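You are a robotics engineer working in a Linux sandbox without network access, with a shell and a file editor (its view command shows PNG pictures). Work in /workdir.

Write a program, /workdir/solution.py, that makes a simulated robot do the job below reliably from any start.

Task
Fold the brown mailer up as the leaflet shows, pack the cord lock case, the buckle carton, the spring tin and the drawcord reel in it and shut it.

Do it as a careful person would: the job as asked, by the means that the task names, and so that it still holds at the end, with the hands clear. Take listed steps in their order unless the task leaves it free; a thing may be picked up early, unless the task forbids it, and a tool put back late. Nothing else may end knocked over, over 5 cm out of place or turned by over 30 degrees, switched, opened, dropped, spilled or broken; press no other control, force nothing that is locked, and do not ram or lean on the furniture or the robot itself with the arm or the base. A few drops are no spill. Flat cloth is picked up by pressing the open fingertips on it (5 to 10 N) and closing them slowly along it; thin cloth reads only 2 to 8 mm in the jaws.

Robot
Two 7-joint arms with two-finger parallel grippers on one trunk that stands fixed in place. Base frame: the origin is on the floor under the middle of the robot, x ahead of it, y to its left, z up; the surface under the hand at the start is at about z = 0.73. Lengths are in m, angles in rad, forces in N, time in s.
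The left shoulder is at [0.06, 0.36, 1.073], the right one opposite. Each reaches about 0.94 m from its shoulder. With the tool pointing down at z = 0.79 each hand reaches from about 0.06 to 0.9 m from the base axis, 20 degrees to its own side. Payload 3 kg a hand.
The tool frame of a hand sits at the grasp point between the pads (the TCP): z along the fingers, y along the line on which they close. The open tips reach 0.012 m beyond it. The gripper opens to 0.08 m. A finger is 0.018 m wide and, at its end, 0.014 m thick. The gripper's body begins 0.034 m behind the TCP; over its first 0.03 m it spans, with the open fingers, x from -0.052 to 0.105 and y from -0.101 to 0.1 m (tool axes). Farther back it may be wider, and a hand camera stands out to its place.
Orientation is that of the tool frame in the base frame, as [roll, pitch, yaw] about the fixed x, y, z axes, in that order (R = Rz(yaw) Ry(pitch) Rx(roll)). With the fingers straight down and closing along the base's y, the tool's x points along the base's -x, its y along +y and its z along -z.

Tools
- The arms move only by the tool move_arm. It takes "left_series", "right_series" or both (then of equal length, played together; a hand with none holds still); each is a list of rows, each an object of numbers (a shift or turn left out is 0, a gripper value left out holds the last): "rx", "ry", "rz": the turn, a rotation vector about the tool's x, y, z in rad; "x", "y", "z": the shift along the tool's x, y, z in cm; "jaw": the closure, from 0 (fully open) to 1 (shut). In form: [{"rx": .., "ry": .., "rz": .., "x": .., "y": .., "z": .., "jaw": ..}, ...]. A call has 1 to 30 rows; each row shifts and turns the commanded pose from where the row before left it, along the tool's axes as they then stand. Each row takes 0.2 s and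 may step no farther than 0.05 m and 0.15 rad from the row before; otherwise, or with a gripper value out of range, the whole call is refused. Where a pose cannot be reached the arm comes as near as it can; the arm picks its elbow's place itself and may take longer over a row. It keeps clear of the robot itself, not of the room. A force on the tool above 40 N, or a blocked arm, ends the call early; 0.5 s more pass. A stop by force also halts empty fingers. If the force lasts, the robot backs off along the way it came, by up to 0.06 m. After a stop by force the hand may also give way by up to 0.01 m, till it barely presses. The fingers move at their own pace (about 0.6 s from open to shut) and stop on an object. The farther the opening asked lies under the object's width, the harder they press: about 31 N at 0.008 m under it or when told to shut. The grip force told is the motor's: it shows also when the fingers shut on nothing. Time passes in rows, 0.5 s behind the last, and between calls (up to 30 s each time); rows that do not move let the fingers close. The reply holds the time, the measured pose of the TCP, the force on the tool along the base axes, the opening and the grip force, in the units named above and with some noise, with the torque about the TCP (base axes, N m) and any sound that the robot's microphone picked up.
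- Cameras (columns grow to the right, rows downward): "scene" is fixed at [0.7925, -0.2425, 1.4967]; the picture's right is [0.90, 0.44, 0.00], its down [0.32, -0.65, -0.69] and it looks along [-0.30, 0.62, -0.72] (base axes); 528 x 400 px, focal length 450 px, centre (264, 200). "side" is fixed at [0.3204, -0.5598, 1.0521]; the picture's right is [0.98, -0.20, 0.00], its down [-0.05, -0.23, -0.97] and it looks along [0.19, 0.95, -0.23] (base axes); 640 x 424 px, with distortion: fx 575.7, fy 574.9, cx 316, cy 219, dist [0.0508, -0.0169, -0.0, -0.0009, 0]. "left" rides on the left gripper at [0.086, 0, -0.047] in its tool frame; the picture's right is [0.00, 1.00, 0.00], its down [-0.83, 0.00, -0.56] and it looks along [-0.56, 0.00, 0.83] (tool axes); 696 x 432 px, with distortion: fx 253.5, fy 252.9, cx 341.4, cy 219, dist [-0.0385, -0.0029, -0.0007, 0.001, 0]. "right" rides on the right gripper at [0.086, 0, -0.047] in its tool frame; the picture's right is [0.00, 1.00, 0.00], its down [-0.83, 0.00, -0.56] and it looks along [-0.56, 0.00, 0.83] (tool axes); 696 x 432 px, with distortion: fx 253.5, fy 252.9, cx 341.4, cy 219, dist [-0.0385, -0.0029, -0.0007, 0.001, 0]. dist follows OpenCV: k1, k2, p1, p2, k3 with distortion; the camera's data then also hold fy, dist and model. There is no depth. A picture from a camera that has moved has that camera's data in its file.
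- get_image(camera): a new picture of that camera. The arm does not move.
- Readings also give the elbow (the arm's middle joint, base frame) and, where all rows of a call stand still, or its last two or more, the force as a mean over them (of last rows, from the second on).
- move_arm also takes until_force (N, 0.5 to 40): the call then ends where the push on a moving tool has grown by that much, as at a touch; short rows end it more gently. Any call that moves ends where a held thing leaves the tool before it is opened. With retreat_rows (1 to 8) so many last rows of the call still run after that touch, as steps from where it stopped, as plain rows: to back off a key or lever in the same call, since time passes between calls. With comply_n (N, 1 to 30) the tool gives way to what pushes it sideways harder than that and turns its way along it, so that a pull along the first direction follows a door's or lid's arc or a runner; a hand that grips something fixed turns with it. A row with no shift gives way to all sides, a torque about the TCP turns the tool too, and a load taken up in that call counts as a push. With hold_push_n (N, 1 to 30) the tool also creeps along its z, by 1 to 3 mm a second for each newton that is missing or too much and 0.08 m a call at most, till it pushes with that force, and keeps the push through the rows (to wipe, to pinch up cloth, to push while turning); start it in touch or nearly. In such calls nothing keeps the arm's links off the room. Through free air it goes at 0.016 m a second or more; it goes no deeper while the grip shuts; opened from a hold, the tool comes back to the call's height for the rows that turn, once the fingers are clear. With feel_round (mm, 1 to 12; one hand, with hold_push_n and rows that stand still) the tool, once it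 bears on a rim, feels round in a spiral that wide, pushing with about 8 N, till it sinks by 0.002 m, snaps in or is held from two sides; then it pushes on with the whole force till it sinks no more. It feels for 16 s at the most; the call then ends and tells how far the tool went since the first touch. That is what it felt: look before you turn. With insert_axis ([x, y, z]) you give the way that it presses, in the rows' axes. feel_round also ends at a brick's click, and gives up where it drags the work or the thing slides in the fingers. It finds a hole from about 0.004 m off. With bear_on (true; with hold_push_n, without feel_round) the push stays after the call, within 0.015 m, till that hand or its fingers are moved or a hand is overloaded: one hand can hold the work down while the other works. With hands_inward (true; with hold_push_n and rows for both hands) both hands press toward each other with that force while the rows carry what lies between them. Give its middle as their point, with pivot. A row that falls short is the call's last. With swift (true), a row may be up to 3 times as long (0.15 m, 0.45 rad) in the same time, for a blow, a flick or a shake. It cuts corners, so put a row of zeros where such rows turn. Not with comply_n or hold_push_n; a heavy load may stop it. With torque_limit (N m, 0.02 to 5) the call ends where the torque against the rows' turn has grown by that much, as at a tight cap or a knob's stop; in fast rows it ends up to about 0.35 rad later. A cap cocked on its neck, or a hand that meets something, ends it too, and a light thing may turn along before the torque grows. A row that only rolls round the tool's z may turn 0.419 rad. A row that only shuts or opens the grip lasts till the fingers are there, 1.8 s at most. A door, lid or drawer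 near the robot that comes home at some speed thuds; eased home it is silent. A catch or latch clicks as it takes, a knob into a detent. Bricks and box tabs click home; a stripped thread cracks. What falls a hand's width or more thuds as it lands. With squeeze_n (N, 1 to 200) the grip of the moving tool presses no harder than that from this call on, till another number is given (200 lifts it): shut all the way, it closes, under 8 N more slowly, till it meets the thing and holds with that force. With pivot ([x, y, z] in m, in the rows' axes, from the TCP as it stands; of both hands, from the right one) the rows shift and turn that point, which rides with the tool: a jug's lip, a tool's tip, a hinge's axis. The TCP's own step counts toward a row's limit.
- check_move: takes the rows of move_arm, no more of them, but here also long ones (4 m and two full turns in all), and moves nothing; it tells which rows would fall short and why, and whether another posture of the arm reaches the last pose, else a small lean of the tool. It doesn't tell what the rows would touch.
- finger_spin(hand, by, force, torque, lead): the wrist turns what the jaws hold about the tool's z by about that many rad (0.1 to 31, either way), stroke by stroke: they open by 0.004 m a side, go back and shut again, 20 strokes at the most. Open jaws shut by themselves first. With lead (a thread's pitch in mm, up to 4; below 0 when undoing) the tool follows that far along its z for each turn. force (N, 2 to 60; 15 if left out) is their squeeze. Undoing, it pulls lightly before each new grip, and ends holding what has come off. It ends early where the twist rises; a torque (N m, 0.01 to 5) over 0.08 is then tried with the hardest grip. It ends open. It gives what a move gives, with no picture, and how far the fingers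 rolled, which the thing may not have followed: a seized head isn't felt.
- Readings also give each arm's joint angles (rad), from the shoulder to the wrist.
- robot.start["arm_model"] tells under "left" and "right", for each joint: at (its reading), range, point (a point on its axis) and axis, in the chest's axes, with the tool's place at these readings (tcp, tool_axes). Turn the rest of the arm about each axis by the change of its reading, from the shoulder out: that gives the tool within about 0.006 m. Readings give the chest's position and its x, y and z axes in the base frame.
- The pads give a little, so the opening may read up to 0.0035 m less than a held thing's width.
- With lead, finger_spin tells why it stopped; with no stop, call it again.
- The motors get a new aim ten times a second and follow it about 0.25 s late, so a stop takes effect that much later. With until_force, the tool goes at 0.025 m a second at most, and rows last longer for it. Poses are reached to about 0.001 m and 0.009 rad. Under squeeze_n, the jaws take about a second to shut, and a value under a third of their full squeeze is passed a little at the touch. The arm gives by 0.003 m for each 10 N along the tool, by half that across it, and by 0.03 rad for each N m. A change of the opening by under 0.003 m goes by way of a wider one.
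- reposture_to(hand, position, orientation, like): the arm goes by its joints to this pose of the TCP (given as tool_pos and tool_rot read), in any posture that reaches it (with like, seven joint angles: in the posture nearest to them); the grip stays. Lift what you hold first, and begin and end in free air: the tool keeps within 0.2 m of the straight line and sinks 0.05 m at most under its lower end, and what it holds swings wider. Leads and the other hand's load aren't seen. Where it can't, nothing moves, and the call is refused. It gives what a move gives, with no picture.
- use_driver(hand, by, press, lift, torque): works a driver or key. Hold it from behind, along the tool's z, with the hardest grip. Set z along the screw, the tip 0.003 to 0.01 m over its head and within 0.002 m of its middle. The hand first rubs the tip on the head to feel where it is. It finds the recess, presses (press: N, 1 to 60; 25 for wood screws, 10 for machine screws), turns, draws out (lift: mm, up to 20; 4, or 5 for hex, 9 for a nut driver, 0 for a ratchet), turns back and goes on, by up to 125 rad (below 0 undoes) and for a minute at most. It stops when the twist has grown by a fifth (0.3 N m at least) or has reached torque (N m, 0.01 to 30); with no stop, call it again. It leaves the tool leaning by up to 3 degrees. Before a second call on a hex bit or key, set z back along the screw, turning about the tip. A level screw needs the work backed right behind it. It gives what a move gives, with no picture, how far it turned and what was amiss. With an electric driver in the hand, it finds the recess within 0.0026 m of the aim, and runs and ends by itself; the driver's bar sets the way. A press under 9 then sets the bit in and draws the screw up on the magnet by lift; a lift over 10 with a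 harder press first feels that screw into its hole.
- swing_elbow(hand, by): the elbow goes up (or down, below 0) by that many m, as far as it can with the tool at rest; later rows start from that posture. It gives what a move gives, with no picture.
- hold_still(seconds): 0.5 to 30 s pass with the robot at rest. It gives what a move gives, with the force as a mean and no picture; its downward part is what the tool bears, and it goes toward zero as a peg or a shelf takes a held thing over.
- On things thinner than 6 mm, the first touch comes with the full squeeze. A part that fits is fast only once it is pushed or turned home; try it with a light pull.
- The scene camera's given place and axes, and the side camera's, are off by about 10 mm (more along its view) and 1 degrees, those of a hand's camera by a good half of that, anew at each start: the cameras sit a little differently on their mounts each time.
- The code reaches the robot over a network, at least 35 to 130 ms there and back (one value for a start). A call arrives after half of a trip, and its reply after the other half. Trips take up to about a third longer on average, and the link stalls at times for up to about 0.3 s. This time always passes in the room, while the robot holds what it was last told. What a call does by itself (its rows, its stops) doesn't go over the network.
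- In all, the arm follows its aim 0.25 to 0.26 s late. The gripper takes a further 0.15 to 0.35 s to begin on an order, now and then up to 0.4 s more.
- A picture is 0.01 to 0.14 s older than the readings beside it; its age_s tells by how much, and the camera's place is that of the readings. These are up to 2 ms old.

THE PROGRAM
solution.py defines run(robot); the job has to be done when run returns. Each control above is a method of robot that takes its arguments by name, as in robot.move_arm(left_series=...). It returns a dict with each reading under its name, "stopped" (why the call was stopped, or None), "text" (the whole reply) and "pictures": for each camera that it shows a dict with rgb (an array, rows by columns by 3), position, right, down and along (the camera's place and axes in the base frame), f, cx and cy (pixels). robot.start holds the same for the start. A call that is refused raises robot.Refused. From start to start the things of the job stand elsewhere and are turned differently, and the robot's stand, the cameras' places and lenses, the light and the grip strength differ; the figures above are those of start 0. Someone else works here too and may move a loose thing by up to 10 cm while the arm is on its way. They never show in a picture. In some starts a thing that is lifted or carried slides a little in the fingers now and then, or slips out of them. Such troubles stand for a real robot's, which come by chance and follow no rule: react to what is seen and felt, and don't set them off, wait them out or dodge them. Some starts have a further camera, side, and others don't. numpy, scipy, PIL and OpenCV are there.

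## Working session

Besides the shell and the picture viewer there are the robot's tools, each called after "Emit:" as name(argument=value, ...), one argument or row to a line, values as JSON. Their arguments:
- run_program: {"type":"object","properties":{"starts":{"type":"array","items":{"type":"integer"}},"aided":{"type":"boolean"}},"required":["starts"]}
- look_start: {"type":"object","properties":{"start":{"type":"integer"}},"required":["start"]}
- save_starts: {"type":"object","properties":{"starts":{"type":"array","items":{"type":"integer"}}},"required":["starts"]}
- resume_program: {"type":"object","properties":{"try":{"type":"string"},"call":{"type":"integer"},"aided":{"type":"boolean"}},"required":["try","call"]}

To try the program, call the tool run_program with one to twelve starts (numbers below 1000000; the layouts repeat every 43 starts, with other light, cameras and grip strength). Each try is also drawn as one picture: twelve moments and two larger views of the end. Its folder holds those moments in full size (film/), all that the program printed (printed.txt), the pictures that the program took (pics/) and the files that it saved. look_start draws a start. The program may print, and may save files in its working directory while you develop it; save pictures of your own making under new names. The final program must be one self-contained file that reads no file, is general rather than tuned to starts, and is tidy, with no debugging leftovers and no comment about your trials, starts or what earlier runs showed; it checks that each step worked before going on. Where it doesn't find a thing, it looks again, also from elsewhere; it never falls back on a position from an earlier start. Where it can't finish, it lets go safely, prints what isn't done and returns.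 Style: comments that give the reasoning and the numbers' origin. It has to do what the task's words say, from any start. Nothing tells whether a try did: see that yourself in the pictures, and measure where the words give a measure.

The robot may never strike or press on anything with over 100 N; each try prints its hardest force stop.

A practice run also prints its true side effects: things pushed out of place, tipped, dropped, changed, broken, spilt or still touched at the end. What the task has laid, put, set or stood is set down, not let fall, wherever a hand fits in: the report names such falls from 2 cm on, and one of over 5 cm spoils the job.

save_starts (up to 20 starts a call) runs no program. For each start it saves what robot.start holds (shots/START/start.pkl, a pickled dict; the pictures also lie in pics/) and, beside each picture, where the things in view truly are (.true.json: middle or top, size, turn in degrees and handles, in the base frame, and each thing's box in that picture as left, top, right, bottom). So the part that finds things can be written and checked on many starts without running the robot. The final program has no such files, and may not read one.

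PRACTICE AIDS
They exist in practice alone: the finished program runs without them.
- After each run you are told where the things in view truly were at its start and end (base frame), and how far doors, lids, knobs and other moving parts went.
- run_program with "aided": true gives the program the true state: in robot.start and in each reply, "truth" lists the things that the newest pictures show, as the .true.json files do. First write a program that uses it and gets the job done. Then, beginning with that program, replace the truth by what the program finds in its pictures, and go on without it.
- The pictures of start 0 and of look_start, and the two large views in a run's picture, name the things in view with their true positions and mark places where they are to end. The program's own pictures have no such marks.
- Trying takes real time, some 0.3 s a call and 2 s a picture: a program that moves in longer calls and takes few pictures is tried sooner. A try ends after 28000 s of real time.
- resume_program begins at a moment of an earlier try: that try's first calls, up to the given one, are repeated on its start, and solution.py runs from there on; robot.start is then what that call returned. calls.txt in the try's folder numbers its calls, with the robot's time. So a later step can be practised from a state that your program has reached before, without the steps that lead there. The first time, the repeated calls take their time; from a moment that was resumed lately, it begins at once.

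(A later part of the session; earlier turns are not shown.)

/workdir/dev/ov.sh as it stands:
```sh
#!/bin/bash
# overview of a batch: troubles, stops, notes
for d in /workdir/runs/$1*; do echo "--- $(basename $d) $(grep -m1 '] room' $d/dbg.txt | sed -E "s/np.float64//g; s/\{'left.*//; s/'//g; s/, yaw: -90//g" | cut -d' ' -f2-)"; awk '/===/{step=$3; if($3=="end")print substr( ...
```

```bash
cd /workdir; dev/ov.sh 075
```

```text
--- 075_start113 room 256.0 602.0 688.0 {x: (353.0), y: 82.0} {x: (488.0), y: 82.0} 
  2: [50] NOTE ['the left forearm leant on something, up to 50 N', 'hardest press of base, trunk or arm so far: 36 N']
  2: [50] STOP stopped in row 28 (left hand): the arm was blocked (forearm on something outside)
  2: raising the front wall: stopped in row 28 (left hand): the arm was blocked (forearm on something outside)
  2: [51] NOTE ['the left forearm leant on something, up to 21 N', 'hardest press of base, trunk or arm so far: 36 N']
  2: [51] STOP stopped in row 1 (left hand): the arm was blocked (forearm on something outside)
  2: [52] NOTE ['the left forearm leant on something, up to 7 N', 'hardest press of base, trunk or arm so far: 36 N']
  2: [53] NOTE ['hardest press of base, trunk or arm so far: 36 N']
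  2: [54] NOTE ['hardest press of base, trunk or arm so far: 36 N']
  2: [55] NOTE ['hardest press of base, trunk or arm so far: 36 N']
  2: [56] NOTE ['hardest press of base, trunk or arm so far: 36 N']
  2: [59] NOTE ['hardest press of base, trunk or arm so far: 36 N']
  2: [61] NOTE ['hardest press of base, trunk or arm so far: 36 N']
  2: [62] NOTE ['hardest press of base, trunk or arm so far: 36 N']
  2: [63] NOTE ['hardest press of base, trunk or arm so far: 36 N']
  2: [64] NOTE ['hardest press of base, trunk or arm so far: 36 N']
  2: [65] NOTE ['hardest press of base, trunk or arm so far: 36 N']
  2: [66] NOTE ['hardest press of base, trunk or arm so far: 36 N']
  2: [67] NOTE ['hardest press of base, trunk or arm so far: 36 N']
  2: [69] NOTE ['hardest press of base, trunk or arm so far: 36 N']
  2: [70] NOTE ['hardest press of base, trunk or arm so far: 36 N']
  2: [71] NOTE ['hardest press of base, trunk or arm so far: 36 N']
  2: [71] STOP stopped in row 8 (left hand): the force on the tool passed its limit at 40 N 
  2: raising the front wall: stopped in row 8 (left hand): the force on the tool passed its limit at 40 N 
  2: [72] NOTE ['hardest press of base, trunk or arm so far: 36 N']
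  2: [73] NOTE ['hardest press of base, trunk or arm so far: 36 N']
  2: [74] NOTE ['hardest press of base, trunk or arm so far: 36 N']
  2: [75] NOTE ['hardest press of base, trunk or arm so far: 36 N']
  2: [76] NOTE ['hardest press of base, trunk or arm so far: 36 N']
  2: [77] NOTE ['hardest press of base, trunk or arm so far: 36 N']
  2: [80] NOTE ['hardest press of base, trunk or arm so far: 36 N']
  2: [82] NOTE ['hardest press of base, trunk or arm so far: 36 N']
  2: [83] NOTE ['hardest press of base, trunk or arm so far: 36 N']
  2: [84] NOTE ['hardest press of base, trunk or arm so far: 36 N']
  2: [85] NOTE ['hardest press of base, trunk or arm so far: 36 N']
  2: [86] NOTE ['hardest press of base, trunk or arm so far: 36 N']
  2: [87] NOTE ['hardest press of base, trunk or arm so far: 36 N']
  2: [88] NOTE ['hardest press of base, trunk or arm so far: 36 N']
  2: [89] NOTE ['hardest press of base, trunk or arm so far: 36 N']
  2: [91] NOTE ['hardest press of base, trunk or arm so far: 36 N']
  2: [92] NOTE ['hardest press of base, trunk or arm so far: 36 N']
  2: [93] NOTE ['hardest press of base, trunk or arm so far: 36 N']
  2: [94] NOTE ['hardest press of base, trunk or arm so far: 36 N']
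  2: [95] NOTE ['hardest press of base, trunk or arm so far: 36 N']
  2: [96] NOTE ['hardest press of base, trunk or arm so far: 36 N']
  2: [97] NOTE ['hardest press of base, trunk or arm so far: 36 N']
  2: [98] NOTE ['hardest press of base, trunk or arm so far: 36 N']
  2: [99] NOTE ['hardest press of base, trunk or arm so far: 36 N']
  2: [100] NOTE ['hardest press of base, trunk or arm so far: 36 N']
  2: [101] NOTE ['hardest press of base, trunk or arm so far: 36 N']
  2: [103] NOTE ['hardest press of base, trunk or arm so far: 36 N']
  2: [104] NOTE ['hardest press of base, trunk or arm so far: 36 N']
  2: [105] NOTE ['hardest press of base, trunk or arm so far: 36 N']
  3: [106] NOTE ['hardest press of base, trunk or arm so far: 36 N']
  3: [108] NOTE ['hardest press of base, trunk or arm so far: 36 N']
  3: [109] NOTE ['hardest press of base, trunk or arm so far: 36 N']
  3: [110] NOTE ['hardest press of base, trunk or arm so far: 36 N']
  3: [111] NOTE ['hardest press of base, trunk or arm so far: 36 N']
  3: [112] NOTE ['hardest press of base, trunk or arm so far: 36 N']
  3: [113] NOTE ['hardest press of base, trunk or arm so far: 36 N']
  3: [114] NOTE ['hardest press of base, trunk or arm so far: 36 N']
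  3: [116] NOTE ['hardest press of base, trunk or arm so far: 36 N']
  3: [117] NOTE ['hardest press of base, trunk or arm so far: 36 N']
  3: [119] NOTE ['hardest press of base, trunk or arm so far: 36 N']
  3: [120] NOTE ['hardest press of base, trunk or arm so far: 36 N']
  3: [121] NOTE ['hardest press of base, trunk or arm so far: 36 N']
  3: [122] NOTE ['hardest press of base, trunk or arm so far: 36 N']
  3: [124] NOTE ['hardest press of base, trunk or arm so far: 36 N']
  3: [125] NOTE ['hardest press of base, trunk or arm so far: 36 N']
  3: [126] NOTE ['hardest press of base, trunk or arm so far: 36 N']
  3: [127] NOTE ['hardest press of base, trunk or arm so far: 36 N']
  3: [128] NOTE ['hardest press of base, trunk or arm so far: 36 N']
  3: [129] NOTE ['hardest press of base, trunk or arm so far: 36 N']
  3: [130] NOTE ['hardest press of base, trunk or arm so far: 36 N']
  3: [131] NOTE ['hardest press of base, trunk or arm so far: 36 N']
  3: [132] NOTE ['hardest press of base, trunk or arm so far: 36 N']
  3: [133] NOTE ['hardest press of base, trunk or arm so far: 36 N']
  3: [134] NOTE ['hardest press of base, trunk or arm so far: 36 N']
  4: [136] NOTE ['hardest press of base, trunk or arm so far: 36 N']
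  4: [138] NOTE ['hardest press of base, trunk or arm so far: 36 N']
  4: [139] NOTE ['hardest press of base, trunk or arm so far: 36 N']
  4: [140] NOTE ['hardest press of base, trunk or arm so far: 36 N']
  4: [141] NOTE ['hardest press of base, trunk or arm so far: 36 N']
  4: [142] NOTE ['hardest press of base, trunk or arm so far: 36 N']
  4: [143] NOTE ['hardest press of base, trunk or arm so far: 36 N']
  4: [145] NOTE ['hardest press of base, trunk or arm so far: 36 N']
  4: [146] NOTE ['hardest press of base, trunk or arm so far: 36 N']
  4: [147] NOTE ['hardest press of base, trunk or arm so far: 36 N']
  4: [148] NOTE ['hardest press of base, trunk or arm so far: 36 N']
  4: [149] NOTE ['hardest press of base, trunk or arm so far: 36 N']
  4: [150] NOTE ['hardest press of base, trunk or arm so far: 36 N']
  4: [151] NOTE ['hardest press of base, trunk or arm so far: 36 N']
  4: [152] NOTE ['hardest press of base, trunk or arm so far: 36 N']
  5: [154] NOTE ['hardest press of base, trunk or arm so far: 36 N']
  5: [155] NOTE ['hardest press of base, trunk or arm so far: 36 N']
  5: [156] NOTE ['hardest press of base, trunk or arm so far: 36 N']
  5: [157] NOTE ['hardest press of base, trunk or arm so far: 36 N']
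  5: [159] NOTE ['hardest press of base, trunk or arm so far: 36 N']
  5: [160] NOTE ['hardest press of base, trunk or arm so far: 36 N']
  5: [161] NOTE ['hardest press of base, trunk or arm so far: 36 N']
  5: [162] NOTE ['hardest press of base, trunk or arm so far: 36 N']
  5: [163] NOTE ['hardest press of base, trunk or arm so far: 36 N']
  5: [164] NOTE ['hardest press of base, trunk or arm so far: 36 N']
  5: [165] NOTE ['hardest press of base, trunk or arm so far: 36 N']
  5: [167] NOTE ['hardest press of base, trunk or arm so far: 36 N']
  5: [168] NOTE ['hardest press of base, trunk or arm so far: 36 N']
  5: [169] NOTE ['hardest press of base, trunk or arm so far: 36 N']
  5: [170] NOTE ['hardest press of base, trunk or arm so far: 36 N']
  5: [171] NOTE ['hardest press of base, trunk or arm so far: 36 N']
  5: [172] NOTE ['hardest press of base, trunk or arm so far: 36 N']
  5: [173] NOTE ['hardest press of base, trunk or arm so far: 36 N']
  5: [175] NOTE ['hardest press of base, trunk or arm so far: 36 N']
  5: [177] NOTE ['hardest press of base, trunk or arm so far: 36 N']
  5: [178] NOTE ['hardest press of base, trunk or arm so far: 36 N']
  5: [179] NOTE ['hardest press of base, trunk or arm so far: 36 N']
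  5: [180] NOTE ['hardest press of base, trunk or arm so far: 36 N']
  5: [181] NOTE ['hardest press of base, trunk or arm so far: 36 N']
  5: [182] NOTE ['hardest press of base, trunk or arm so far: 36 N']
  5: [184] NOTE ['hardest press of base, trunk or arm so far: 36 N']
  5: [186] NOTE ['hardest press of base, trunk or arm so far: 36 N']
  5: [187] NOTE ['hardest press of base, trunk or arm so far: 36 N']
  5: [188] NOTE ['hardest press of base, trunk or arm so far: 36 N']
  5: [189] NOTE ['hardest press of base, trunk or arm so far: 36 N']
  5: [190] NOTE ['hardest press of base, trunk or arm so far: 36 N']
  5: [191] NOTE ['hardest press of base, trunk or arm so far: 36 N']
  5: [192] NOTE ['hardest press of base, trunk or arm so far: 36 N']
  5: [193] NOTE ['hardest press of base, trunk or arm so far: 36 N']
  6: [195] NOTE ['hardest press of base, trunk or arm so far: 36 N']
  6: [197] NOTE ['hardest press of base, trunk or arm so far: 36 N']
  6: [198] NOTE ['hardest press of base, trunk or arm so far: 36 N']
  6: [199] NOTE ['hardest press of base, trunk or arm so far: 36 N']
  6: [200] NOTE ['hardest press of base, trunk or arm so far: 36 N']
  6: [201] NOTE ['hardest press of base, trunk or arm so far: 36 N']
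  6: [202] NOTE ['hardest press of base, trunk or arm so far: 36 N']
  6: [203] NOTE ['hardest press of base, trunk or arm so far: 36 N']
  6: [204] NOTE ['hardest press of base, trunk or arm so far: 36 N']
  6: [206] NOTE ['hardest press of base, trunk or arm so far: 36 N']
  6: [207] NOTE ['hardest press of base, trunk or arm so far: 36 N']
  6: [208] NOTE ['hardest press of base, trunk or arm so far: 36 N']
  6: [209] NOTE ['hardest press of base, trunk or arm so far: 36 N']
  6: [210] NOTE ['hardest press of base, trunk or arm so far: 36 N']
  6: [211] NOTE ['hardest press of base, trunk or arm so far: 36 N']
  6: [212] NOTE ['hardest press of base, trunk or arm so far: 36 N']
  6: [214] NOTE ['hardest press of base, trunk or arm so far: 36 N']
  6: [216] NOTE ['hardest press of base, trunk or arm so far: 36 N']
  6: [217] NOTE ['hardest press of base, trunk or arm so far: 36 N']
  6: [218] NOTE ['hardest press of base, trunk or arm so far: 36 N']
  6: [219] NOTE ['hardest press of base, trunk or arm so far: 36 N']
  6: [220] NOTE ['hardest press of base, trunk or arm so far: 36 N']
  6: [221] NOTE ['hardest press of base, trunk or arm so far: 36 N']
  6: [223] NOTE ['hardest press of base, trunk or arm so far: 36 N']
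  6: [225] NOTE ['hardest press of base, trunk or arm so far: 36 N']
  6: [226] NOTE ['hardest press of base, trunk or arm so far: 36 N']
  6: [227] NOTE ['hardest press of base, trunk or arm so far: 36 N']
  6: [228] NOTE ['hardest press of base, trunk or arm so far: 36 N']
  6: [229] NOTE ['hardest press of base, trunk or arm so far: 36 N']
  6: [230] NOTE ['hardest press of base, trunk or arm so far: 36 N']
  6: [231] NOTE ['hardest press of base, trunk or arm so far: 36 N']
  6: [232] NOTE ['hardest press of base, trunk or arm so far: 36 N']
  7: [234] NOTE ['hardest press of base, trunk or arm so far: 36 N']
  7: [236] NOTE ['hardest press of base, trunk or arm so far: 36 N']
  7: [237] NOTE ['hardest press of base, trunk or arm so far: 36 N']
  7: [238] NOTE ['hardest press of base, trunk or arm so far: 36 N']
  7: [239] NOTE ['hardest press of base, trunk or arm so far: 36 N']
  7: [240] NOTE ['hardest press of base, trunk or arm so far: 36 N']
  7: [241] NOTE ['hardest press of base, trunk or arm so far: 36 N']
  7: [242] NOTE ['hardest press of base, trunk or arm so far: 36 N']
  7: [243] NOTE ['hardest press of base, trunk or arm so far: 36 N']
  7: [244] NOTE ['hardest press of base, trunk or arm so far: 36 N']
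  7: [245] NOTE ['hardest press of base, trunk or arm so far: 36 N']
  7: [246] NOTE ['hardest press of base, trunk or arm so far: 36 N']
  7: [247] NOTE ['hardest press of base, trunk or arm so far: 36 N']
  7: [248] NOTE ['hardest press of base, trunk or arm so far: 36 N']
  7: [249] NOTE ['hardest press of base, trunk or arm so far: 36 N']
  7: [250] NOTE ['hardest press of base, trunk or arm so far: 36 N']
  7: [252] NOTE ['hardest press of base, trunk or arm so far: 36 N']
  7: [253] NOTE ['hardest press of base, trunk or arm so far: 36 N']
  7: [254] NOTE ['hardest press of base, trunk or arm so far: 36 N']
  7: [255] NOTE ['hardest press of base, trunk or arm so far: 36 N']
  7: [256] NOTE ['hardest press of base, trunk or arm so far: 36 N']
  7: [257] NOTE ['hardest press of base, trunk or arm so far: 36 N']
  7: [258] NOTE ['heard: click, click', 'hardest press of base, trunk or arm so far: 36 N']
  7: [259] NOTE ['hardest press of base, trunk or arm so far: 36 N']
  7: [260] NOTE ['hardest press of base, trunk or arm so far: 36 N']
  7: [261] NOTE ['hardest press of base, trunk or arm so far: 36 N']
  7: [262] NOTE ['hardest press of base, trunk or arm so far: 36 N']
  7: [263] NOTE ['hardest press of base, trunk or arm so far: 36 N']
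  7: [264] NOTE ['hardest press of base, trunk or arm so far: 36 N']
  7: [265] NOTE ['hardest press of base, trunk or arm so far: 36 N']
  8: [267] NOTE ['hardest press of base, trunk or arm so far: 36 N']
  8: [269] NOTE ['hardest press of base, trunk or arm so far: 36 N']
  8: [270] NOTE ['hardest press of base, trunk or arm so far: 36 N']
  8: [271] NOTE ['hardest press of base, trunk or arm so far: 36 N']
  8: [272] NOTE ['hardest press of base, trunk or arm so far: 36 N']
  8: [273] NOTE ['hardest press of base, trunk or arm so far: 36 N']
  8: [275] NOTE ['hardest press of base, trunk or arm so far: 36 N']
  8: [276] NOTE ['hardest press of base, trunk or arm so far: 36 N']
  8: [277] NOTE ['hardest press of base, trunk or arm so far: 36 N']
  8: [278] NOTE ['hardest press of base, trunk or arm so far: 36 N']
  8: [279] NOTE ['hardest press of base, trunk or arm so far: 36 N']
  8: [280] NOTE ['hardest press of base, trunk or arm so far: 36 N']
  8: [281] NOTE ['hardest press of base, trunk or arm so far: 36 N']
  8: [282] NOTE ['hardest press of base, trunk or arm so far: 36 N']
  8: [283] NOTE ['hardest press of base, trunk or arm so far: 36 N']
  8: [284] NOTE ['hardest press of base, trunk or arm so far: 36 N']
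  8: [285] NOTE ['hardest press of base, trunk or arm so far: 36 N']
  8: [286] NOTE ['hardest press of base, trunk or arm so far: 36 N']
  8: [287] NOTE ['hardest press of base, trunk or arm so far: 36 N']
  8: [288] NOTE ['hardest press of base, trunk or arm so far: 36 N']
  8: [289] NOTE ['hardest press of base, trunk or arm so far: 36 N']
  8: [290] NOTE ['hardest press of base, trunk or arm so far: 36 N']
  8: [291] NOTE ['heard: click, click', 'hardest press of base, trunk or arm so far: 36 N']
  8: [292] NOTE ['hardest press of base, trunk or arm so far: 36 N']
  8: [293] NOTE ['hardest press of base, trunk or arm so far: 36 N']
  8: [294] NOTE ['hardest press of base, trunk or arm so far: 36 N']
  8: [295] NOTE ['hardest press of base, trunk or arm so far: 36 N']
  8: [296] NOTE ['hardest press of base, trunk or arm so far: 36 N']
  8: [297] NOTE ['hardest press of base, trunk or arm so far: 36 N']
  8: [298] NOTE ['hardest press of base, trunk or arm so far: 36 N']
  8: [299] NOTE ['hardest press of base, trunk or arm so far: 36 N']
  9: [301] NOTE ['hardest press of base, trunk or arm so far: 36 N']
  9: [302] NOTE ['hardest press of base, trunk or arm so far: 36 N']
  9: [304] NOTE ['hardest press of base, trunk or arm so far: 36 N']
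  9: [305] NOTE ['hardest press of base, trunk or arm so far: 36 N']
  9: [306] NOTE ['hardest press of base, trunk or arm so far: 36 N']
  9: [307] NOTE ['hardest press of base, trunk or arm so far: 36 N']
  9: [308] NOTE ['hardest press of base, trunk or arm so far: 36 N']
  9: [309] NOTE ['hardest press of base, trunk or arm so far: 36 N']
  9: [310] NOTE ['hardest press of base, trunk or arm so far: 36 N']
  9: [311] NOTE ['hardest press of base, trunk or arm so far: 36 N']
  9: [312] NOTE ['hardest press of base, trunk or arm so far: 36 N']
  10: [314] NOTE ['hardest press of base, trunk or arm so far: 36 N']
  10: [315] NOTE ['hardest press of base, trunk or arm so far: 36 N']
  10: [317] NOTE ['hardest press of base, trunk or arm so far: 36 N']
  10: [318] NOTE ['hardest press of base, trunk or arm so far: 36 N']
  10: [319] NOTE ['hardest press of base, trunk or arm so far: 36 N']
  10: [320] NOTE ['hardest press of base, trunk or arm so far: 36 N']
  10: [321] NOTE ['hardest press of base, trunk or arm so far: 36 N']
  10: [322] NOTE ['hardest press of base, trunk or arm so far: 36 N']
  10: [323] NOTE ['hardest press of base, trunk or arm so far: 36 N']
  10: [324] NOTE ['hardest press of base, trunk or arm so far: 36 N']
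  10: [325] NOTE ['hardest press of base, trunk or arm so far: 36 N']
  11: [327] NOTE ['hardest press of base, trunk or arm so far: 36 N']
  11: [328] NOTE ['hardest press of base, trunk or arm so far: 36 N']
  11: [330] NOTE ['hardest press of base, trunk or arm so far: 36 N']
  11: [331] NOTE ['hardest press of base, trunk or arm so far: 36 N']
  11: [332] NOTE ['hardest press of base, trunk or arm so far: 36 N']
  11: [333] NOTE ['hardest press of base, trunk or arm so far: 36 N']
  11: [334] NOTE ['hardest press of base, trunk or arm so far: 36 N']
  11: [335] NOTE ['hardest press of base, trunk or arm so far: 36 N']
  11: [336] NOTE ['hardest press of base, trunk or arm so far: 36 N']
  11: [337] NOTE ['hardest press of base, trunk or arm so far: 36 N']
  11: [338] NOTE ['hardest press of base, trunk or arm so far: 36 N']
  12: [340] NOTE ['hardest press of base, trunk or arm so far: 36 N']
  12: [341] NOTE ['hardest press of base, trunk or arm so far: 36 N']
  12: [343] NOTE ['hardest press of base, trunk or arm so far: 36 N']
  12: [344] NOTE ['hardest press of base, trunk or arm so far: 36 N']
  12: [345] NOTE ['hardest press of base, trunk or arm so far: 36 N']
  12: [346] NOTE ['hardest press of base, trunk or arm so far: 36 N']
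  12: [347] NOTE ['hardest press of base, trunk or arm so far: 36 N']
  12: [348] NOTE ['hardest press of base, trunk or arm so far: 36 N']
  12: [349] NOTE ['hardest press of base, trunk or arm so far: 36 N']
  12: [350] NOTE ['hardest press of base, trunk or arm so far: 36 N']
  12: [351] NOTE ['hardest press of base, trunk or arm so far: 36 N']
  13: [353] NOTE ['hardest press of base, trunk or arm so far: 36 N']
  13: [354] NOTE ['hardest press of base, trunk or arm so far: 36 N']
  13: [356] NOTE ['hardest press of base, trunk or arm so far: 36 N']
  13: [357] NOTE ['hardest press of base, trunk or arm so far: 36 N']
  13: [358] NOTE ['hardest press of base, trunk or arm so far: 36 N']
  13: [359] NOTE ['hardest press of base, trunk or arm so far: 36 N']
  13: [361] NOTE ['hardest press of base, trunk or arm so far: 36 N']
  13: [362] NOTE ['hardest press of base, trunk or arm so far: 36 N']
  13: [363] NOTE ['hardest press of base, trunk or arm so far: 36 N']
  13: [364] NOTE ['hardest press of base, trunk or arm so far: 36 N']
  13: [365] NOTE ['hardest press of base, trunk or arm so far: 36 N']
  13: [366] NOTE ['hardest press of base, trunk or arm so far: 36 N']
  13: [367] NOTE ['hardest press of base, trunk or arm so far: 36 N']
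  13: [368] NOTE ['hardest press of base, trunk or arm so far: 36 N']
  14: [370] NOTE ['hardest press of base, trunk or arm so far: 36 N']
  14: [372] NOTE ['hardest press of base, trunk or arm so far: 36 N']
  14: [373] NOTE ['hardest press of base, trunk or arm so far: 36 N']
  14: [374] NOTE ['hardest press of base, trunk or arm so far: 36 N']
  14: [375] NOTE ['hardest press of base, trunk or arm so far: 36 N']
  14: [376] NOTE ['hardest press of base, trunk or arm so far: 36 N']
  14: [377] NOTE ['hardest press of base, trunk or arm so far: 36 N']
  14: [378] NOTE ['hardest press of base, trunk or arm so far: 36 N']
  14: [379] NOTE ['hardest press of base, trunk or arm so far: 36 N']
  15: [381] NOTE ['hardest press of base, trunk or arm so far: 36 N']
  15: [383] NOTE ['hardest press of base, trunk or arm so far: 36 N']
  15: [384] NOTE ['hardest press of base, trunk or arm so far: 36 N']
  15: [385] NOTE ['hardest press of base, trunk or arm so far: 36 N']
  15: [386] NOTE ['hardest press of base, trunk or arm so far: 36 N']
  15: [387] NOTE ['hardest press of base, trunk or arm so far: 36 N']
  15: [388] NOTE ['hardest press of base, trunk or arm so far: 36 N']
  15: [390] NOTE ['hardest press of base, trunk or arm so far: 36 N']
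  15: [391] NOTE ['hardest press of base, trunk or arm so far: 36 N']
  15: [392] NOTE ['hardest press of base, trunk or arm so far: 36 N']
  15: [393] NOTE ['hardest press of base, trunk or arm so far: 36 N']
  15: [394] NOTE ['hardest press of base, trunk or arm so far: 36 N']
  15: [395] NOTE ['hardest press of base, trunk or arm so far: 36 N']
  15: [396] NOTE ['hardest press of base, trunk or arm so far: 36 N']
  15: [397] NOTE ['hardest press of base, trunk or arm so far: 36 N']
  16: [399] NOTE ['hardest press of base, trunk or arm so far: 36 N']
  16: [401] NOTE ['hardest press of base, trunk or arm so far: 36 N']
  16: [402] NOTE ['hardest press of base, trunk or arm so far: 36 N']
  16: [403] NOTE ['hardest press of base, trunk or arm so far: 36 N']
  16: [404] NOTE ['hardest press of base, trunk or arm so far: 36 N']
  16: [405] NOTE ['hardest press of base, trunk or arm so far: 36 N']
  16: [406] NOTE ['hardest press of base, trunk or arm so far: 36 N']
  16: [408] NOTE ['hardest press of base, trunk or arm so far: 36 N']
  16: [409] NOTE ['hardest press of base, trunk or arm so far: 36 N']
  16: [410] NOTE ['hardest press of base, trunk or arm so far: 36 N']
  16: [411] NOTE ['hardest press of base, trunk or arm so far: 36 N']
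  16: [412] NOTE ['hardest press of base, trunk or arm so far: 36 N']
  16: [413] NOTE ['hardest press of base, trunk or arm so far: 36 N']
  16: [414] NOTE ['hardest press of base, trunk or arm so far: 36 N']
  16: [415] NOTE ['hardest press of base, trunk or arm so far: 36 N']
  16: [416] NOTE ['hardest press of base, trunk or arm so far: 36 N']
  16: [417] NOTE ['hardest press of base, trunk or arm so far: 36 N']
  16: [418] NOTE ['hardest press of base, trunk or arm so far: 36 N']
  16: shutting the lid: the lid has not stayed shut
  16: [421] NOTE ['hardest press of base, trunk or arm so far: 36 N']
  16: [422] NOTE ['hardest press of base, trunk or arm so far: 36 N']
  16: [425] NOTE ['hardest press of base, trunk or arm so far: 36 N']
  16: [427] NOTE ['hardest press of base, trunk or arm so far: 36 N']
  16: [428] NOTE ['hardest press of base, trunk or arm so far: 36 N']
  16: [429] NOTE ['hardest press of base, trunk or arm so far: 36 N']
  16: [430] NOTE ['hardest press of base, trunk or arm so far: 36 N']
  16: [432] NOTE ['hardest press of base, trunk or arm so far: 36 N']
  16: [433] NOTE ['hardest press of base, trunk or arm so far: 36 N']
  16: [434] NOTE ['hardest press of base, trunk or arm so far: 36 N']
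  16: [435] NOTE ['hardest press of base, trunk or arm so far: 36 N']
  16: [436] NOTE ['hardest press of base, trunk or arm so far: 36 N']
  16: [437] NOTE ['hardest press of base, trunk or arm so far: 36 N']
  16: [438] NOTE ['hardest press of base, trunk or arm so far: 36 N']
  16: [439] NOTE ['hardest press of base, trunk or arm so far: 36 N']
  16: shutting the lid: the lid has not stayed shut
  16: [442] NOTE ['hardest press of base, trunk or arm so far: 36 N']
  16: [443] NOTE ['hardest press of base, trunk or arm so far: 36 N']
  16: [446] NOTE ['hardest press of base, trunk or arm so far: 36 N']
  16: [448] NOTE ['hardest press of base, trunk or arm so far: 36 N']
  16: [449] NOTE ['hardest press of base, trunk or arm so far: 36 N']
  16: [450] NOTE ['hardest press of base, trunk or arm so far: 36 N']
  16: [451] NOTE ['hardest press of base, trunk or arm so far: 36 N']
  16: [453] NOTE ['hardest press of base, trunk or arm so far: 36 N']
  16: [454] NOTE ['hardest press of base, trunk or arm so far: 36 N']
  16: [455] NOTE ['hardest press of base, trunk or arm so far: 36 N']
  16: [456] NOTE ['hardest press of base, trunk or arm so far: 36 N']
  16: [457] NOTE ['hardest press of base, trunk or arm so far: 36 N']
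  16: [458] NOTE ['hardest press of base, trunk or arm so far: 36 N']
  16: [459] NOTE ['hardest press of base, trunk or arm so far: 36 N']
  16: [460] NOTE ['hardest press of base, trunk or arm so far: 36 N']
[462] === end t=845 real 622 B=85? rbe=90? L=96? rO=90 rW=94 lbe=89 rP=82 F=88? lW=94 lO=90 lfe=90 lP=95 lI=85 rfe=90? T=83? rI=98 M(-0,-1,1) y0 t0
--- 075_start124 room 354.0 600.0 858.0 {x: 420, y: 80.0} {x: 490, y: 80.0} 
[394] === end t=735 real 544 B=86? L=94? lbe=89 lW=95 T=85? rbe=90? rW=94 lO=90 lP=93 rO=90 F=88? rfe=90 rP=83 rI=96 lfe=90? lI=86 M(-0,-1,1) y-0 t0
--- 075_start125 room 254.0 652.0 722.0 {x: (387.0), y: 132.0} {x: 490, y: 132.0} 
  11: [293] STOP stopped in row 4 (left hand): the force on the tool passed its limit at 40 N 
  11: packing the buckle carton: stopped in row 4 (left hand): the force on the tool passed its limit at 40 N 
[397] === end t=734 real 522 rI=94 lW=93 rP=85 rO=90 lbe=90 rfe=90? rbe=90? lI=91 lP=88 B=91? L=91? lO=90 F=89? rW=96 lfe=90 T=88? M(1,-0,1) y0 t0
--- 075_start126 room 304.0 548.0 768.0 {x: 420, y: 28.0} {x: 490, y: 28.0} 
  2: [33] STOP stopped in row 1 (right hand): the force on the tool passed its limit at 40 N 
[383] === end t=720 real 539 lI=86 lP=94 lO=90 lfe=90? lbe=89 F=89? lW=94 B=86? rO=90 rbe=90? rP=84 rfe=90 rI=95 L=94? T=85? rW=94 M(-1,-1,1) y-0 t0
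--- 075_start127 room 254.0 600.0 730.0 {x: (395.0), y: 80.0} {x: 490, y: 80.0} 
[373] === end t=710 real 540 lbe=90 B=89? lO=90 lP=87 lW=93 L=92? lI=92 lfe=90 F=89? rbe=90? rO=90 rfe=90? rP=82 rI=97 T=87? rW=95 M(0,-1,1) y0 t0
--- 075_start128 room 256.0 548.0 746.0 {x: (411.0), y: 28.0} {x: 490, y: 28.0} 
[373] === end t=700 real 509 F=90? B=86? rO=90 lO=90 rfe=90? rbe=90? rP=93 lfe=90 lbe=89 lP=88 lI=92 L=95? rW=94 T=84? lW=95 rI=86 M(-0,-0,1) y-0 t0
--- 075_start129 room 304.0 650.0 766.0 {x: 420, y: 130.0} {x: 490, y: 130.0} 
[375] === end t=732 real 527 rbe=90? rW=94 rI=97 rP=82 rO=90 L=94? B=87? T=85? rfe=90? lI=92 lbe=90 lO=90 lW=94 lP=88 F=88? lfe=90 M(-1,1,1) y0 t0
--- 075_start130 room 306.0 602.0 762.0 {x: 420, y: 82.0} {x: 490, y: 82.0} 
[369] === end t=698 real 511 rW=95 rbe=89 rO=90 rP=83 L=97? rI=96 B=85? T=82? lI=91 rfe=90 lbe=89? lO=90 lW=92 lP=88 F=89? lfe=90? M(1,-0,1) y0 t0
--- 075_start131 room 354.0 552.0 836.0 {x: 420, y: 32.0} {x: 490, y: 32.0} 
[388] === end t=720 real 524 rO=90 rbe=90? rP=85 rI=95 B=85? rfe=90? rW=95 F=89? L=96? lO=90 lfe=90 lbe=89 lP=88 lI=91 lW=95 T=83? M(0,-1,1) y-0 t0
--- 075_start132 room 304.0 702.0 798.0 {x: 420, y: 182.0} {x: 490, y: 182.0} 
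  2: [33] STOP stopped in row 1 (right hand): the force on the tool passed its limit at 40 N 
[402] === end t=757 real 559 lW=94 L=91? lbe=90 B=90? T=89? rW=94 lO=90 lP=88 rbe=90? rO=90 F=89? rP=86 lI=92 rI=93 rfe=90? lfe=90 M(1,-1,1) y0 t0
--- 075_start133 room 356.0 550.0 814.0 {x: 420, y: 30.0} {x: 491.0, y: 30.0} 
  3: bending the back crease: the front stands at 118 degrees
  5: folding in the left ears: the mailer does not look as it should
  6: [173] STOP stopped in row 7 (right hand): the force on the tool passed its limit at 40 N 
  6: folding in the right ears: the right back ear stands at 5 degrees
[408] === end t=788 real 584 B=86? rbe=90? L=95? rO=90 rW=94 rP=87 rI=92 lbe=90 F=89? rfe=90? lO=90 lfe=90 lP=95 T=84? lW=96 lI=85 M(-0,-2,2) y0 t0
--- 075_start134 room 256.0 650.0 724.0 {x: (381.0), y: 130.0} {x: 490, y: 130.0} 
  2: [46] NOTE ['the right forearm leant on something, up to 75 N']
  2: [46] STOP stopped (right hand): the arm was blocked (hand on something outside)
  2: raising the front wall: stopped (right hand): the arm was blocked (hand on something outside)
  2: [47] NOTE ['the right forearm leant on something, up to 6 N']
  2: [47] STOP stopped in row 7 (left hand): the arm was blocked (arm near the other arm)
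  2: [48] NOTE ['right hand out of reach, approached as far as the arm can: row 2 (row 2: the arm would meet the other arm; short by 0.02 m and 0
  2: [50] NOTE ['right hand out of reach, approached as far as the arm can: row 5 (row 5: the arm would meet the other arm; short by 0.007 m and 
[417] === end t=766 real 558 rbe=90? rW=96 lI=86 rP=90 rO=90 rI=89 B=86? lP=94 lbe=89 L=96? lO=90 lW=96 F=89? lfe=90 rfe=90? T=83? M(-0,-1,1) y0 t0
```

```bash
cd /workdir; ls; ls dev; ls bak; cat dev/ov.sh; cat dev/s.sh; cat dev/tail.py | head -150; wc src/*
```

```text
__pycache__
bak
dev
pics
runs
shots
solution.py
src
start0
all.sh
allm.sh
build.sh
c1.py
c2.py
c3.py
c4.py
costmap.py
data.py
e1.py
e2.py
e3.py
e4.py
e5.py
e6.py
e7.py
e8.py
e9.py
ed.py
edge.py
edge2.py
exp_ik.py
g1.py
g2.py
geo.py
ikfit.py
inbox.py
kin.py
lay.py
lib0.py
lib1.py
lib2.py
lib3.py
lib4.py
m1.txt
m2.txt
mk.sh
mk3.sh
mk4.sh
mk43.py
mkinj.py
mock.py
mock2.py
mock2_old.py
mock3.py
mont.py
o1.py
ov.sh
p.sh
p1.py
p2.py
p3.py
pair.py
paths.py
rect.py
relook.py
rowsof.py
s.sh
st.py
t1.py
t2.py
t3.py
t32.py
t4.py
t5.py
t6.py
t7.py
tail.py
v1.py
v2.py
v3.py
v4.py
v5.py
v6.py
v7.py
w1.py
w2.py
x_drag.py
x_inj.py
x_inj2.py
x_m18.py
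x_mock.py
x_stray.py
src_058
src_060
src_062
src_063
src_064
src_065
src_066
src_070
src_071
src_074
src_075
#!/bin/bash
# overview of a batch: troubles, stops, notes
for d in /workdir/runs/$1*; do echo "--- $(basename $d) $(grep -m1 '] room' $d/dbg.txt | sed -E "s/np.float64//g; s/\{'left.*//; s/'//g; s/, yaw: -90//g" | cut -d' ' -f2-)"; awk '/===/{step=$3; if($3=="end")print substr($0,1,170); next} /^[a-zA-Z]|STOP|NOTE/{ if((step==7||step==8) && $0 ~ /STOP.*left the tool/) next; if($0 ~ /heard: click, click.\]/) next; sub(/; the commanded pose.*/,""); sub(/\(the readings.*/,""); print "  " step": " substr($0,1,140)}' $d/dbg.txt; done
#!/bin/bash
# s.sh run step [grep] : compact log of one step
sed -n "/=== $2 /,/=== [0-9e]/p" /workdir/runs/$1/dbg.txt | sed -E 's/ q \[.*//; s/ [A-Za-z]+=-?[0-9]+\?//g; s/ +/ /g; s/\[ /[/g; s/ \(the readings are from.*//' | grep -E "${3:-.}" | cut -c1-170


# ================= DEV ONLY =================
import pickle, time, json, os, sys, linecache
SLOW = __SLOW__
np.set_printoptions(precision=1, suppress=True, linewidth=200)
LAST = __LAST__
RESUME = __RESUME__
AID = __AID__
TN = {'front wall': 'front', 'back wall': 'back', 'tuck flap': 'tuck', 'left lid wing': 'left wing', 'right lid wing': 'right wing'}
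AB = {'base': 'R', 'front': 'F', 'back': 'B', 'lid': 'L', 'tuck': 'T'}
for s_ in ('left', 'right'):
    for a_, b_ in (('outer wall', 'O'), ('wall top', 'P'), ('inner wall', 'I'), ('front ear', 'fe'), ('back ear', 'be'), ('wing', 'W')): AB[s_ + ' ' + a_] = s_[0] + b_
DBG = []
def dbg(*a): DBG.append(' '.join(map(str, a)))
_print = print
print = dbg
class Count:
    def __init__(s, robot): s._r = robot; s.n = 0; s.Refused = robot.Refused; s.start = robot.start; s.T = {}; s.fresh = set(); s.note(robot.start); s.clock = 0
    def note(s, r):
        t = r.get('truth') or []; t = t['things'] if isinstance(t, dict) else t
        s.T.update({x['name']: x for x in t}); s.fresh = {x['name'] for x in t}; s.clock = float((re.search(r'(?:clock|time)\D{0,4}([\d.]+)', r.get('text', '')) or [0, s.__dict__.get('clock', 0)])[1])
    def __getattr__(s, name):
        def call(**kw):
            s.n += 1; r = getattr(s._r, name)(**kw); s.note(r)
            notes = [l for l in r['text'].split('\n') if l and not l.startswith(('clock', 'left_', 'right_', 'chest', 'left joints allow', 'right joints allow', 'stopped', 'stops so far', 'picture'))]
            if notes and name != 'get_image': dbg(f'[{s.n}] NOTE', notes)
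            if r.get('stopped'): dbg(f'[{s.n}] STOP', r['stopped'][:150])
            return r
        return call
    def true(s):
        m = s.T.get('brown mailer')
        if not m: return None
        st = {'x': m['centre'][0] * 1000, 'y': m['centre'][1] * 1000, 'yaw': m['yaw'], 'base': m['tilt']}
        for n, t in s.T.items():
            k = TN.get(n[13:], n[13:])
            if 'now' in t and k in AB: st[k] = t['now']
        return st
_Bot = Bot
class Bot(_Bot):
    def say(s, *a): dbg(f'[{s.robot.n}]', *a)
    def angles(s, hand):
        t = s.robot.true()
        if not t: return ''
        m = s.robot.T['brown mailer']; R, o = s.frame[hand]; d = R.T @ (np.array(m['centre']) * 1000 - o)
        return ' '.join(f"{AB[k]}={v:.0f}{'' if any(TN.get(n[13:], n[13:]) == k for n in s.robot.fresh) else '?'}" for k, v in t.items() if k in AB and k != 'base' and abs(v) > 2.5) + f" M({d[0]:.0f},{d[1]:.0f},{d[2]:.0f}) y{wrap(m['yaw'] - np.degrees(np.arctan2(R[1, 0], R[0, 0]))):.0f} t{m['tilt']}"
    def together(s, ways, *a, **kw):
        f = sys._getframe(1)
        while f.f_code.co_name in ('go', 'grip', 'shift', 'rise', 'together'): f = f.f_back
        src = linecache.getline('solution.py', f.f_lineno).strip(); n = len(next(iter(ways.values())))
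        for key, (chunk, cams) in SLOW.items():
            if not kw.pop('whole', 0) and n > chunk and eval(key, {'fn': f.f_code.co_name, 'src': src, 'n': n, **f.f_locals}):
                for i in range(0, n, chunk):
                    s.together({h: w[i:i + chunk] for h, w in ways.items()}, *a, **kw)
                    for c in cams: s.robot.get_image(camera=c); s.say("      pic", s.angles("left"))
                return
        try: super().together(ways, *a, **kw)
        finally:
            for h in ways: s.say('   ', f'{f.f_code.co_name}:{f.f_lineno}', h[0], np.round(s.pose(h)[0]).astype(int), 'e', s.short(h), 'F', s.force(h), 'w', round(s.width(h), 1), '|', s.angles(h), 'q', np.array2string(s.joints(h)[0], precision=2))
    def swing(s, hand, way, leave_room=None):
        s.lastplan = None
        try: super().swing(hand, way, leave_room)
        except Exception: s.say('   swing FAILED', hand, s.lastplan and s.lastplan[1], s.joints(hand)); raise
        q, c = s.lastplan
        s.say('   swing', hand[0], f'cost {c:.1f}', q[0], '' if np.abs(q[0] - s.joints(hand)[0]).max() < 0.15 else f'DIFFERS {s.joints(hand)[0]}')
    def plan(s, *a):
        s.lastplan = super().plan(*a); return s.lastplan
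    def shot(s, hand, picture=None):
        picture = s.robot.get_image(camera=hand)['pictures'][hand]
        s.taken.append(dict(n=s.robot.n, hand=hand, reply={k: v for k, v in s.reply.items() if k.startswith(('left', 'right'))}, true=s.robot.true(), things={k: v for k, v in s.robot.T.items() if k in ITEMS}))
        return super().shot(hand, picture)
    def report(s, t, share, prior, doubt, hands):
        e = {k: wrap(s.state.get(k, 0) - t.get(k, 0)) if k not in 'xy' else s.state[k] - t[k] for k in s.state}
        d = rot(Z, -t['yaw']) @ vec(e['x'], e['y'], 0)
        s.say('LOOK', ''.join(h[0] for h in hands), f"{share:.2f} err({d[0]:.1f},{d[1]:.1f}) {e['yaw']:.1f}", ' '.join(f'{AB[k]}{s.state[k]:.0f}({e[k]:+.0f})' for k in e if k in AB and (abs(e[k]) > 2.5 or k in doubt)))
        return e, d
    def look(s, hands, doubt=None):
        prior = dict(s.state); t0 = time.time(); fail = None
        try: super().look(hands, doubt)
        except Trouble as e: fail = e
        t = s.robot.true(); s.looks.append(dict(n=s.robot.n, count=len(hands), prior=prior, doubt=doubt or {}, got=dict(s.state), share=SHARE[0]))
        if t:
            e, d = s.report(t, SHARE[0], prior, doubt or {}, hands)
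            if AID and (fail or np.abs(d).max() > 4 or abs(e['yaw']) > 2.5 or any(abs(e[k]) > 12 and not ('ear' in k and min(s.state[k], t.get(k, 0)) > 55) for k in (doubt or {}))):
                s.say('!!! AIDED', fail); fail = None; s.expect({k: v for k, v in t.items() if k in 'x y yaw' or k in (doubt or {})})
                for h in hands: s.set_frame(h, s.state)
        else: s.say('LOOK', f'{SHARE[0]:.2f}', {AB.get(k, k): round(v) for k, v in s.state.items()})
        if fail: raise fail
    def spot(s, name, shots, area):
        ok = super().spot(name, shots, area); t = s.robot.T.get(name)
        if ok and t: i = s.items[name]; s.say('SPOT', name, f"({i['x']:.0f},{i['y']:.0f}) err({i['x'] - t['centre'][0] * 1000:.1f},{i['y'] - t['centre'][1] * 1000:.1f}) {0 if is_round(name) else wrap(2 * (i['yaw'] - t['yaw'])) / 2:.0f} score {i['score']:.2f}")
        else: s.say('SPOT', name, ok and s.items[name])
        return ok
SHARE = [0]; _fit = fit_mailer
def fit_mailer(*a):
    r = _fit(*a); SHARE[0] = r[1]; return r
KEEP = ('casts', 'gripped_at', 'shunned', 'came_from', 'aim', 'frame', 'room', 'high', 'mount', 'state', 'items', 'holding', 'packed', 'settled', 'first_place', 'place')
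def run(robot):
    t0 = time.time(); r = Count(robot); first = 0
    if RESUME:
        log = pickle.load(open(f'/workdir/runs/{RESUME[0]}/log.pkl', 'rb')); first = RESUME[1]
        r.start = {**robot.start, **log['model']}
    bot = Bot(r); bot.taken = []; bot.looks = []; marks = {}
    if RESUME:
        m = log['marks'][first]; room = Room.__new__(Room); room.__dict__ = m['room']; m['room'] = room; r.T = {**m.pop('T'), **r.T}; m.pop('n'); bot.__dict__.update(m)
    try:
        for number, (name, step) in list(enumerate(STEPS))[first:LAST + 1]:
            bot.say(f'=== {number} {name} t={r.clock:.0f} real {time.time() - t0:.0f}')
            if number: marks[number] = pickle.loads(pickle.dumps({**{k: getattr(bot, k) for k in KEEP}, 'room': bot.room.__dict__, 'T': r.T, 'n': r.n}))
            if not achieve(bot, name, step): print('Not done:', name); break
            if number == 0:
                bot.say('room', bot.room.edge, bot.room.wall, bot.room.foot(bot.place['y']), bot.first_place, bot.place, bot.mount)
                if r.true(): bot.report(r.true(), 0, {}, {}, '')
        else:
            if LAST + 1 < len(STEPS): marks[LAST + 1] = pickle.loads(pickle.dumps({**{k: getattr(bot, k) for k in KEEP}, 'room': bot.room.__dict__, 'T': r.T, 'n': r.n}))
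    finally:
        bot.say(f'=== end t={r.clock:.0f} real {time.time() - t0:.0f}', bot.angles('left'))
        open('dbg.txt', 'w').write('\n'.join(DBG) + '\n'); _print(DBG[-1][:60])
        pickle.dump(dict(marks=marks, taken=bot.taken, looks=bot.looks, mount=bot.mount, model={k: r.start[k] for k in ('arm_model', 'chest position', 'chest axes')}), open('log.pkl', 'wb'))
ATTEMPTS = __ATTEMPTS__

__EXTRA__
   182    994   6779 src/a_geo.py
   185   1247   9914 src/b_see.py
   137   1069   7327 src/c_find.py
   391   2650  21004 src/d_arm.py
   215   1301  10364 src/e_bot.py
   263   1664  12219 src/f_items.py
   728   4838  35303 src/g_fold.py
    45    187   1744 src/h_run.py
  2146  13950 104654 total
```

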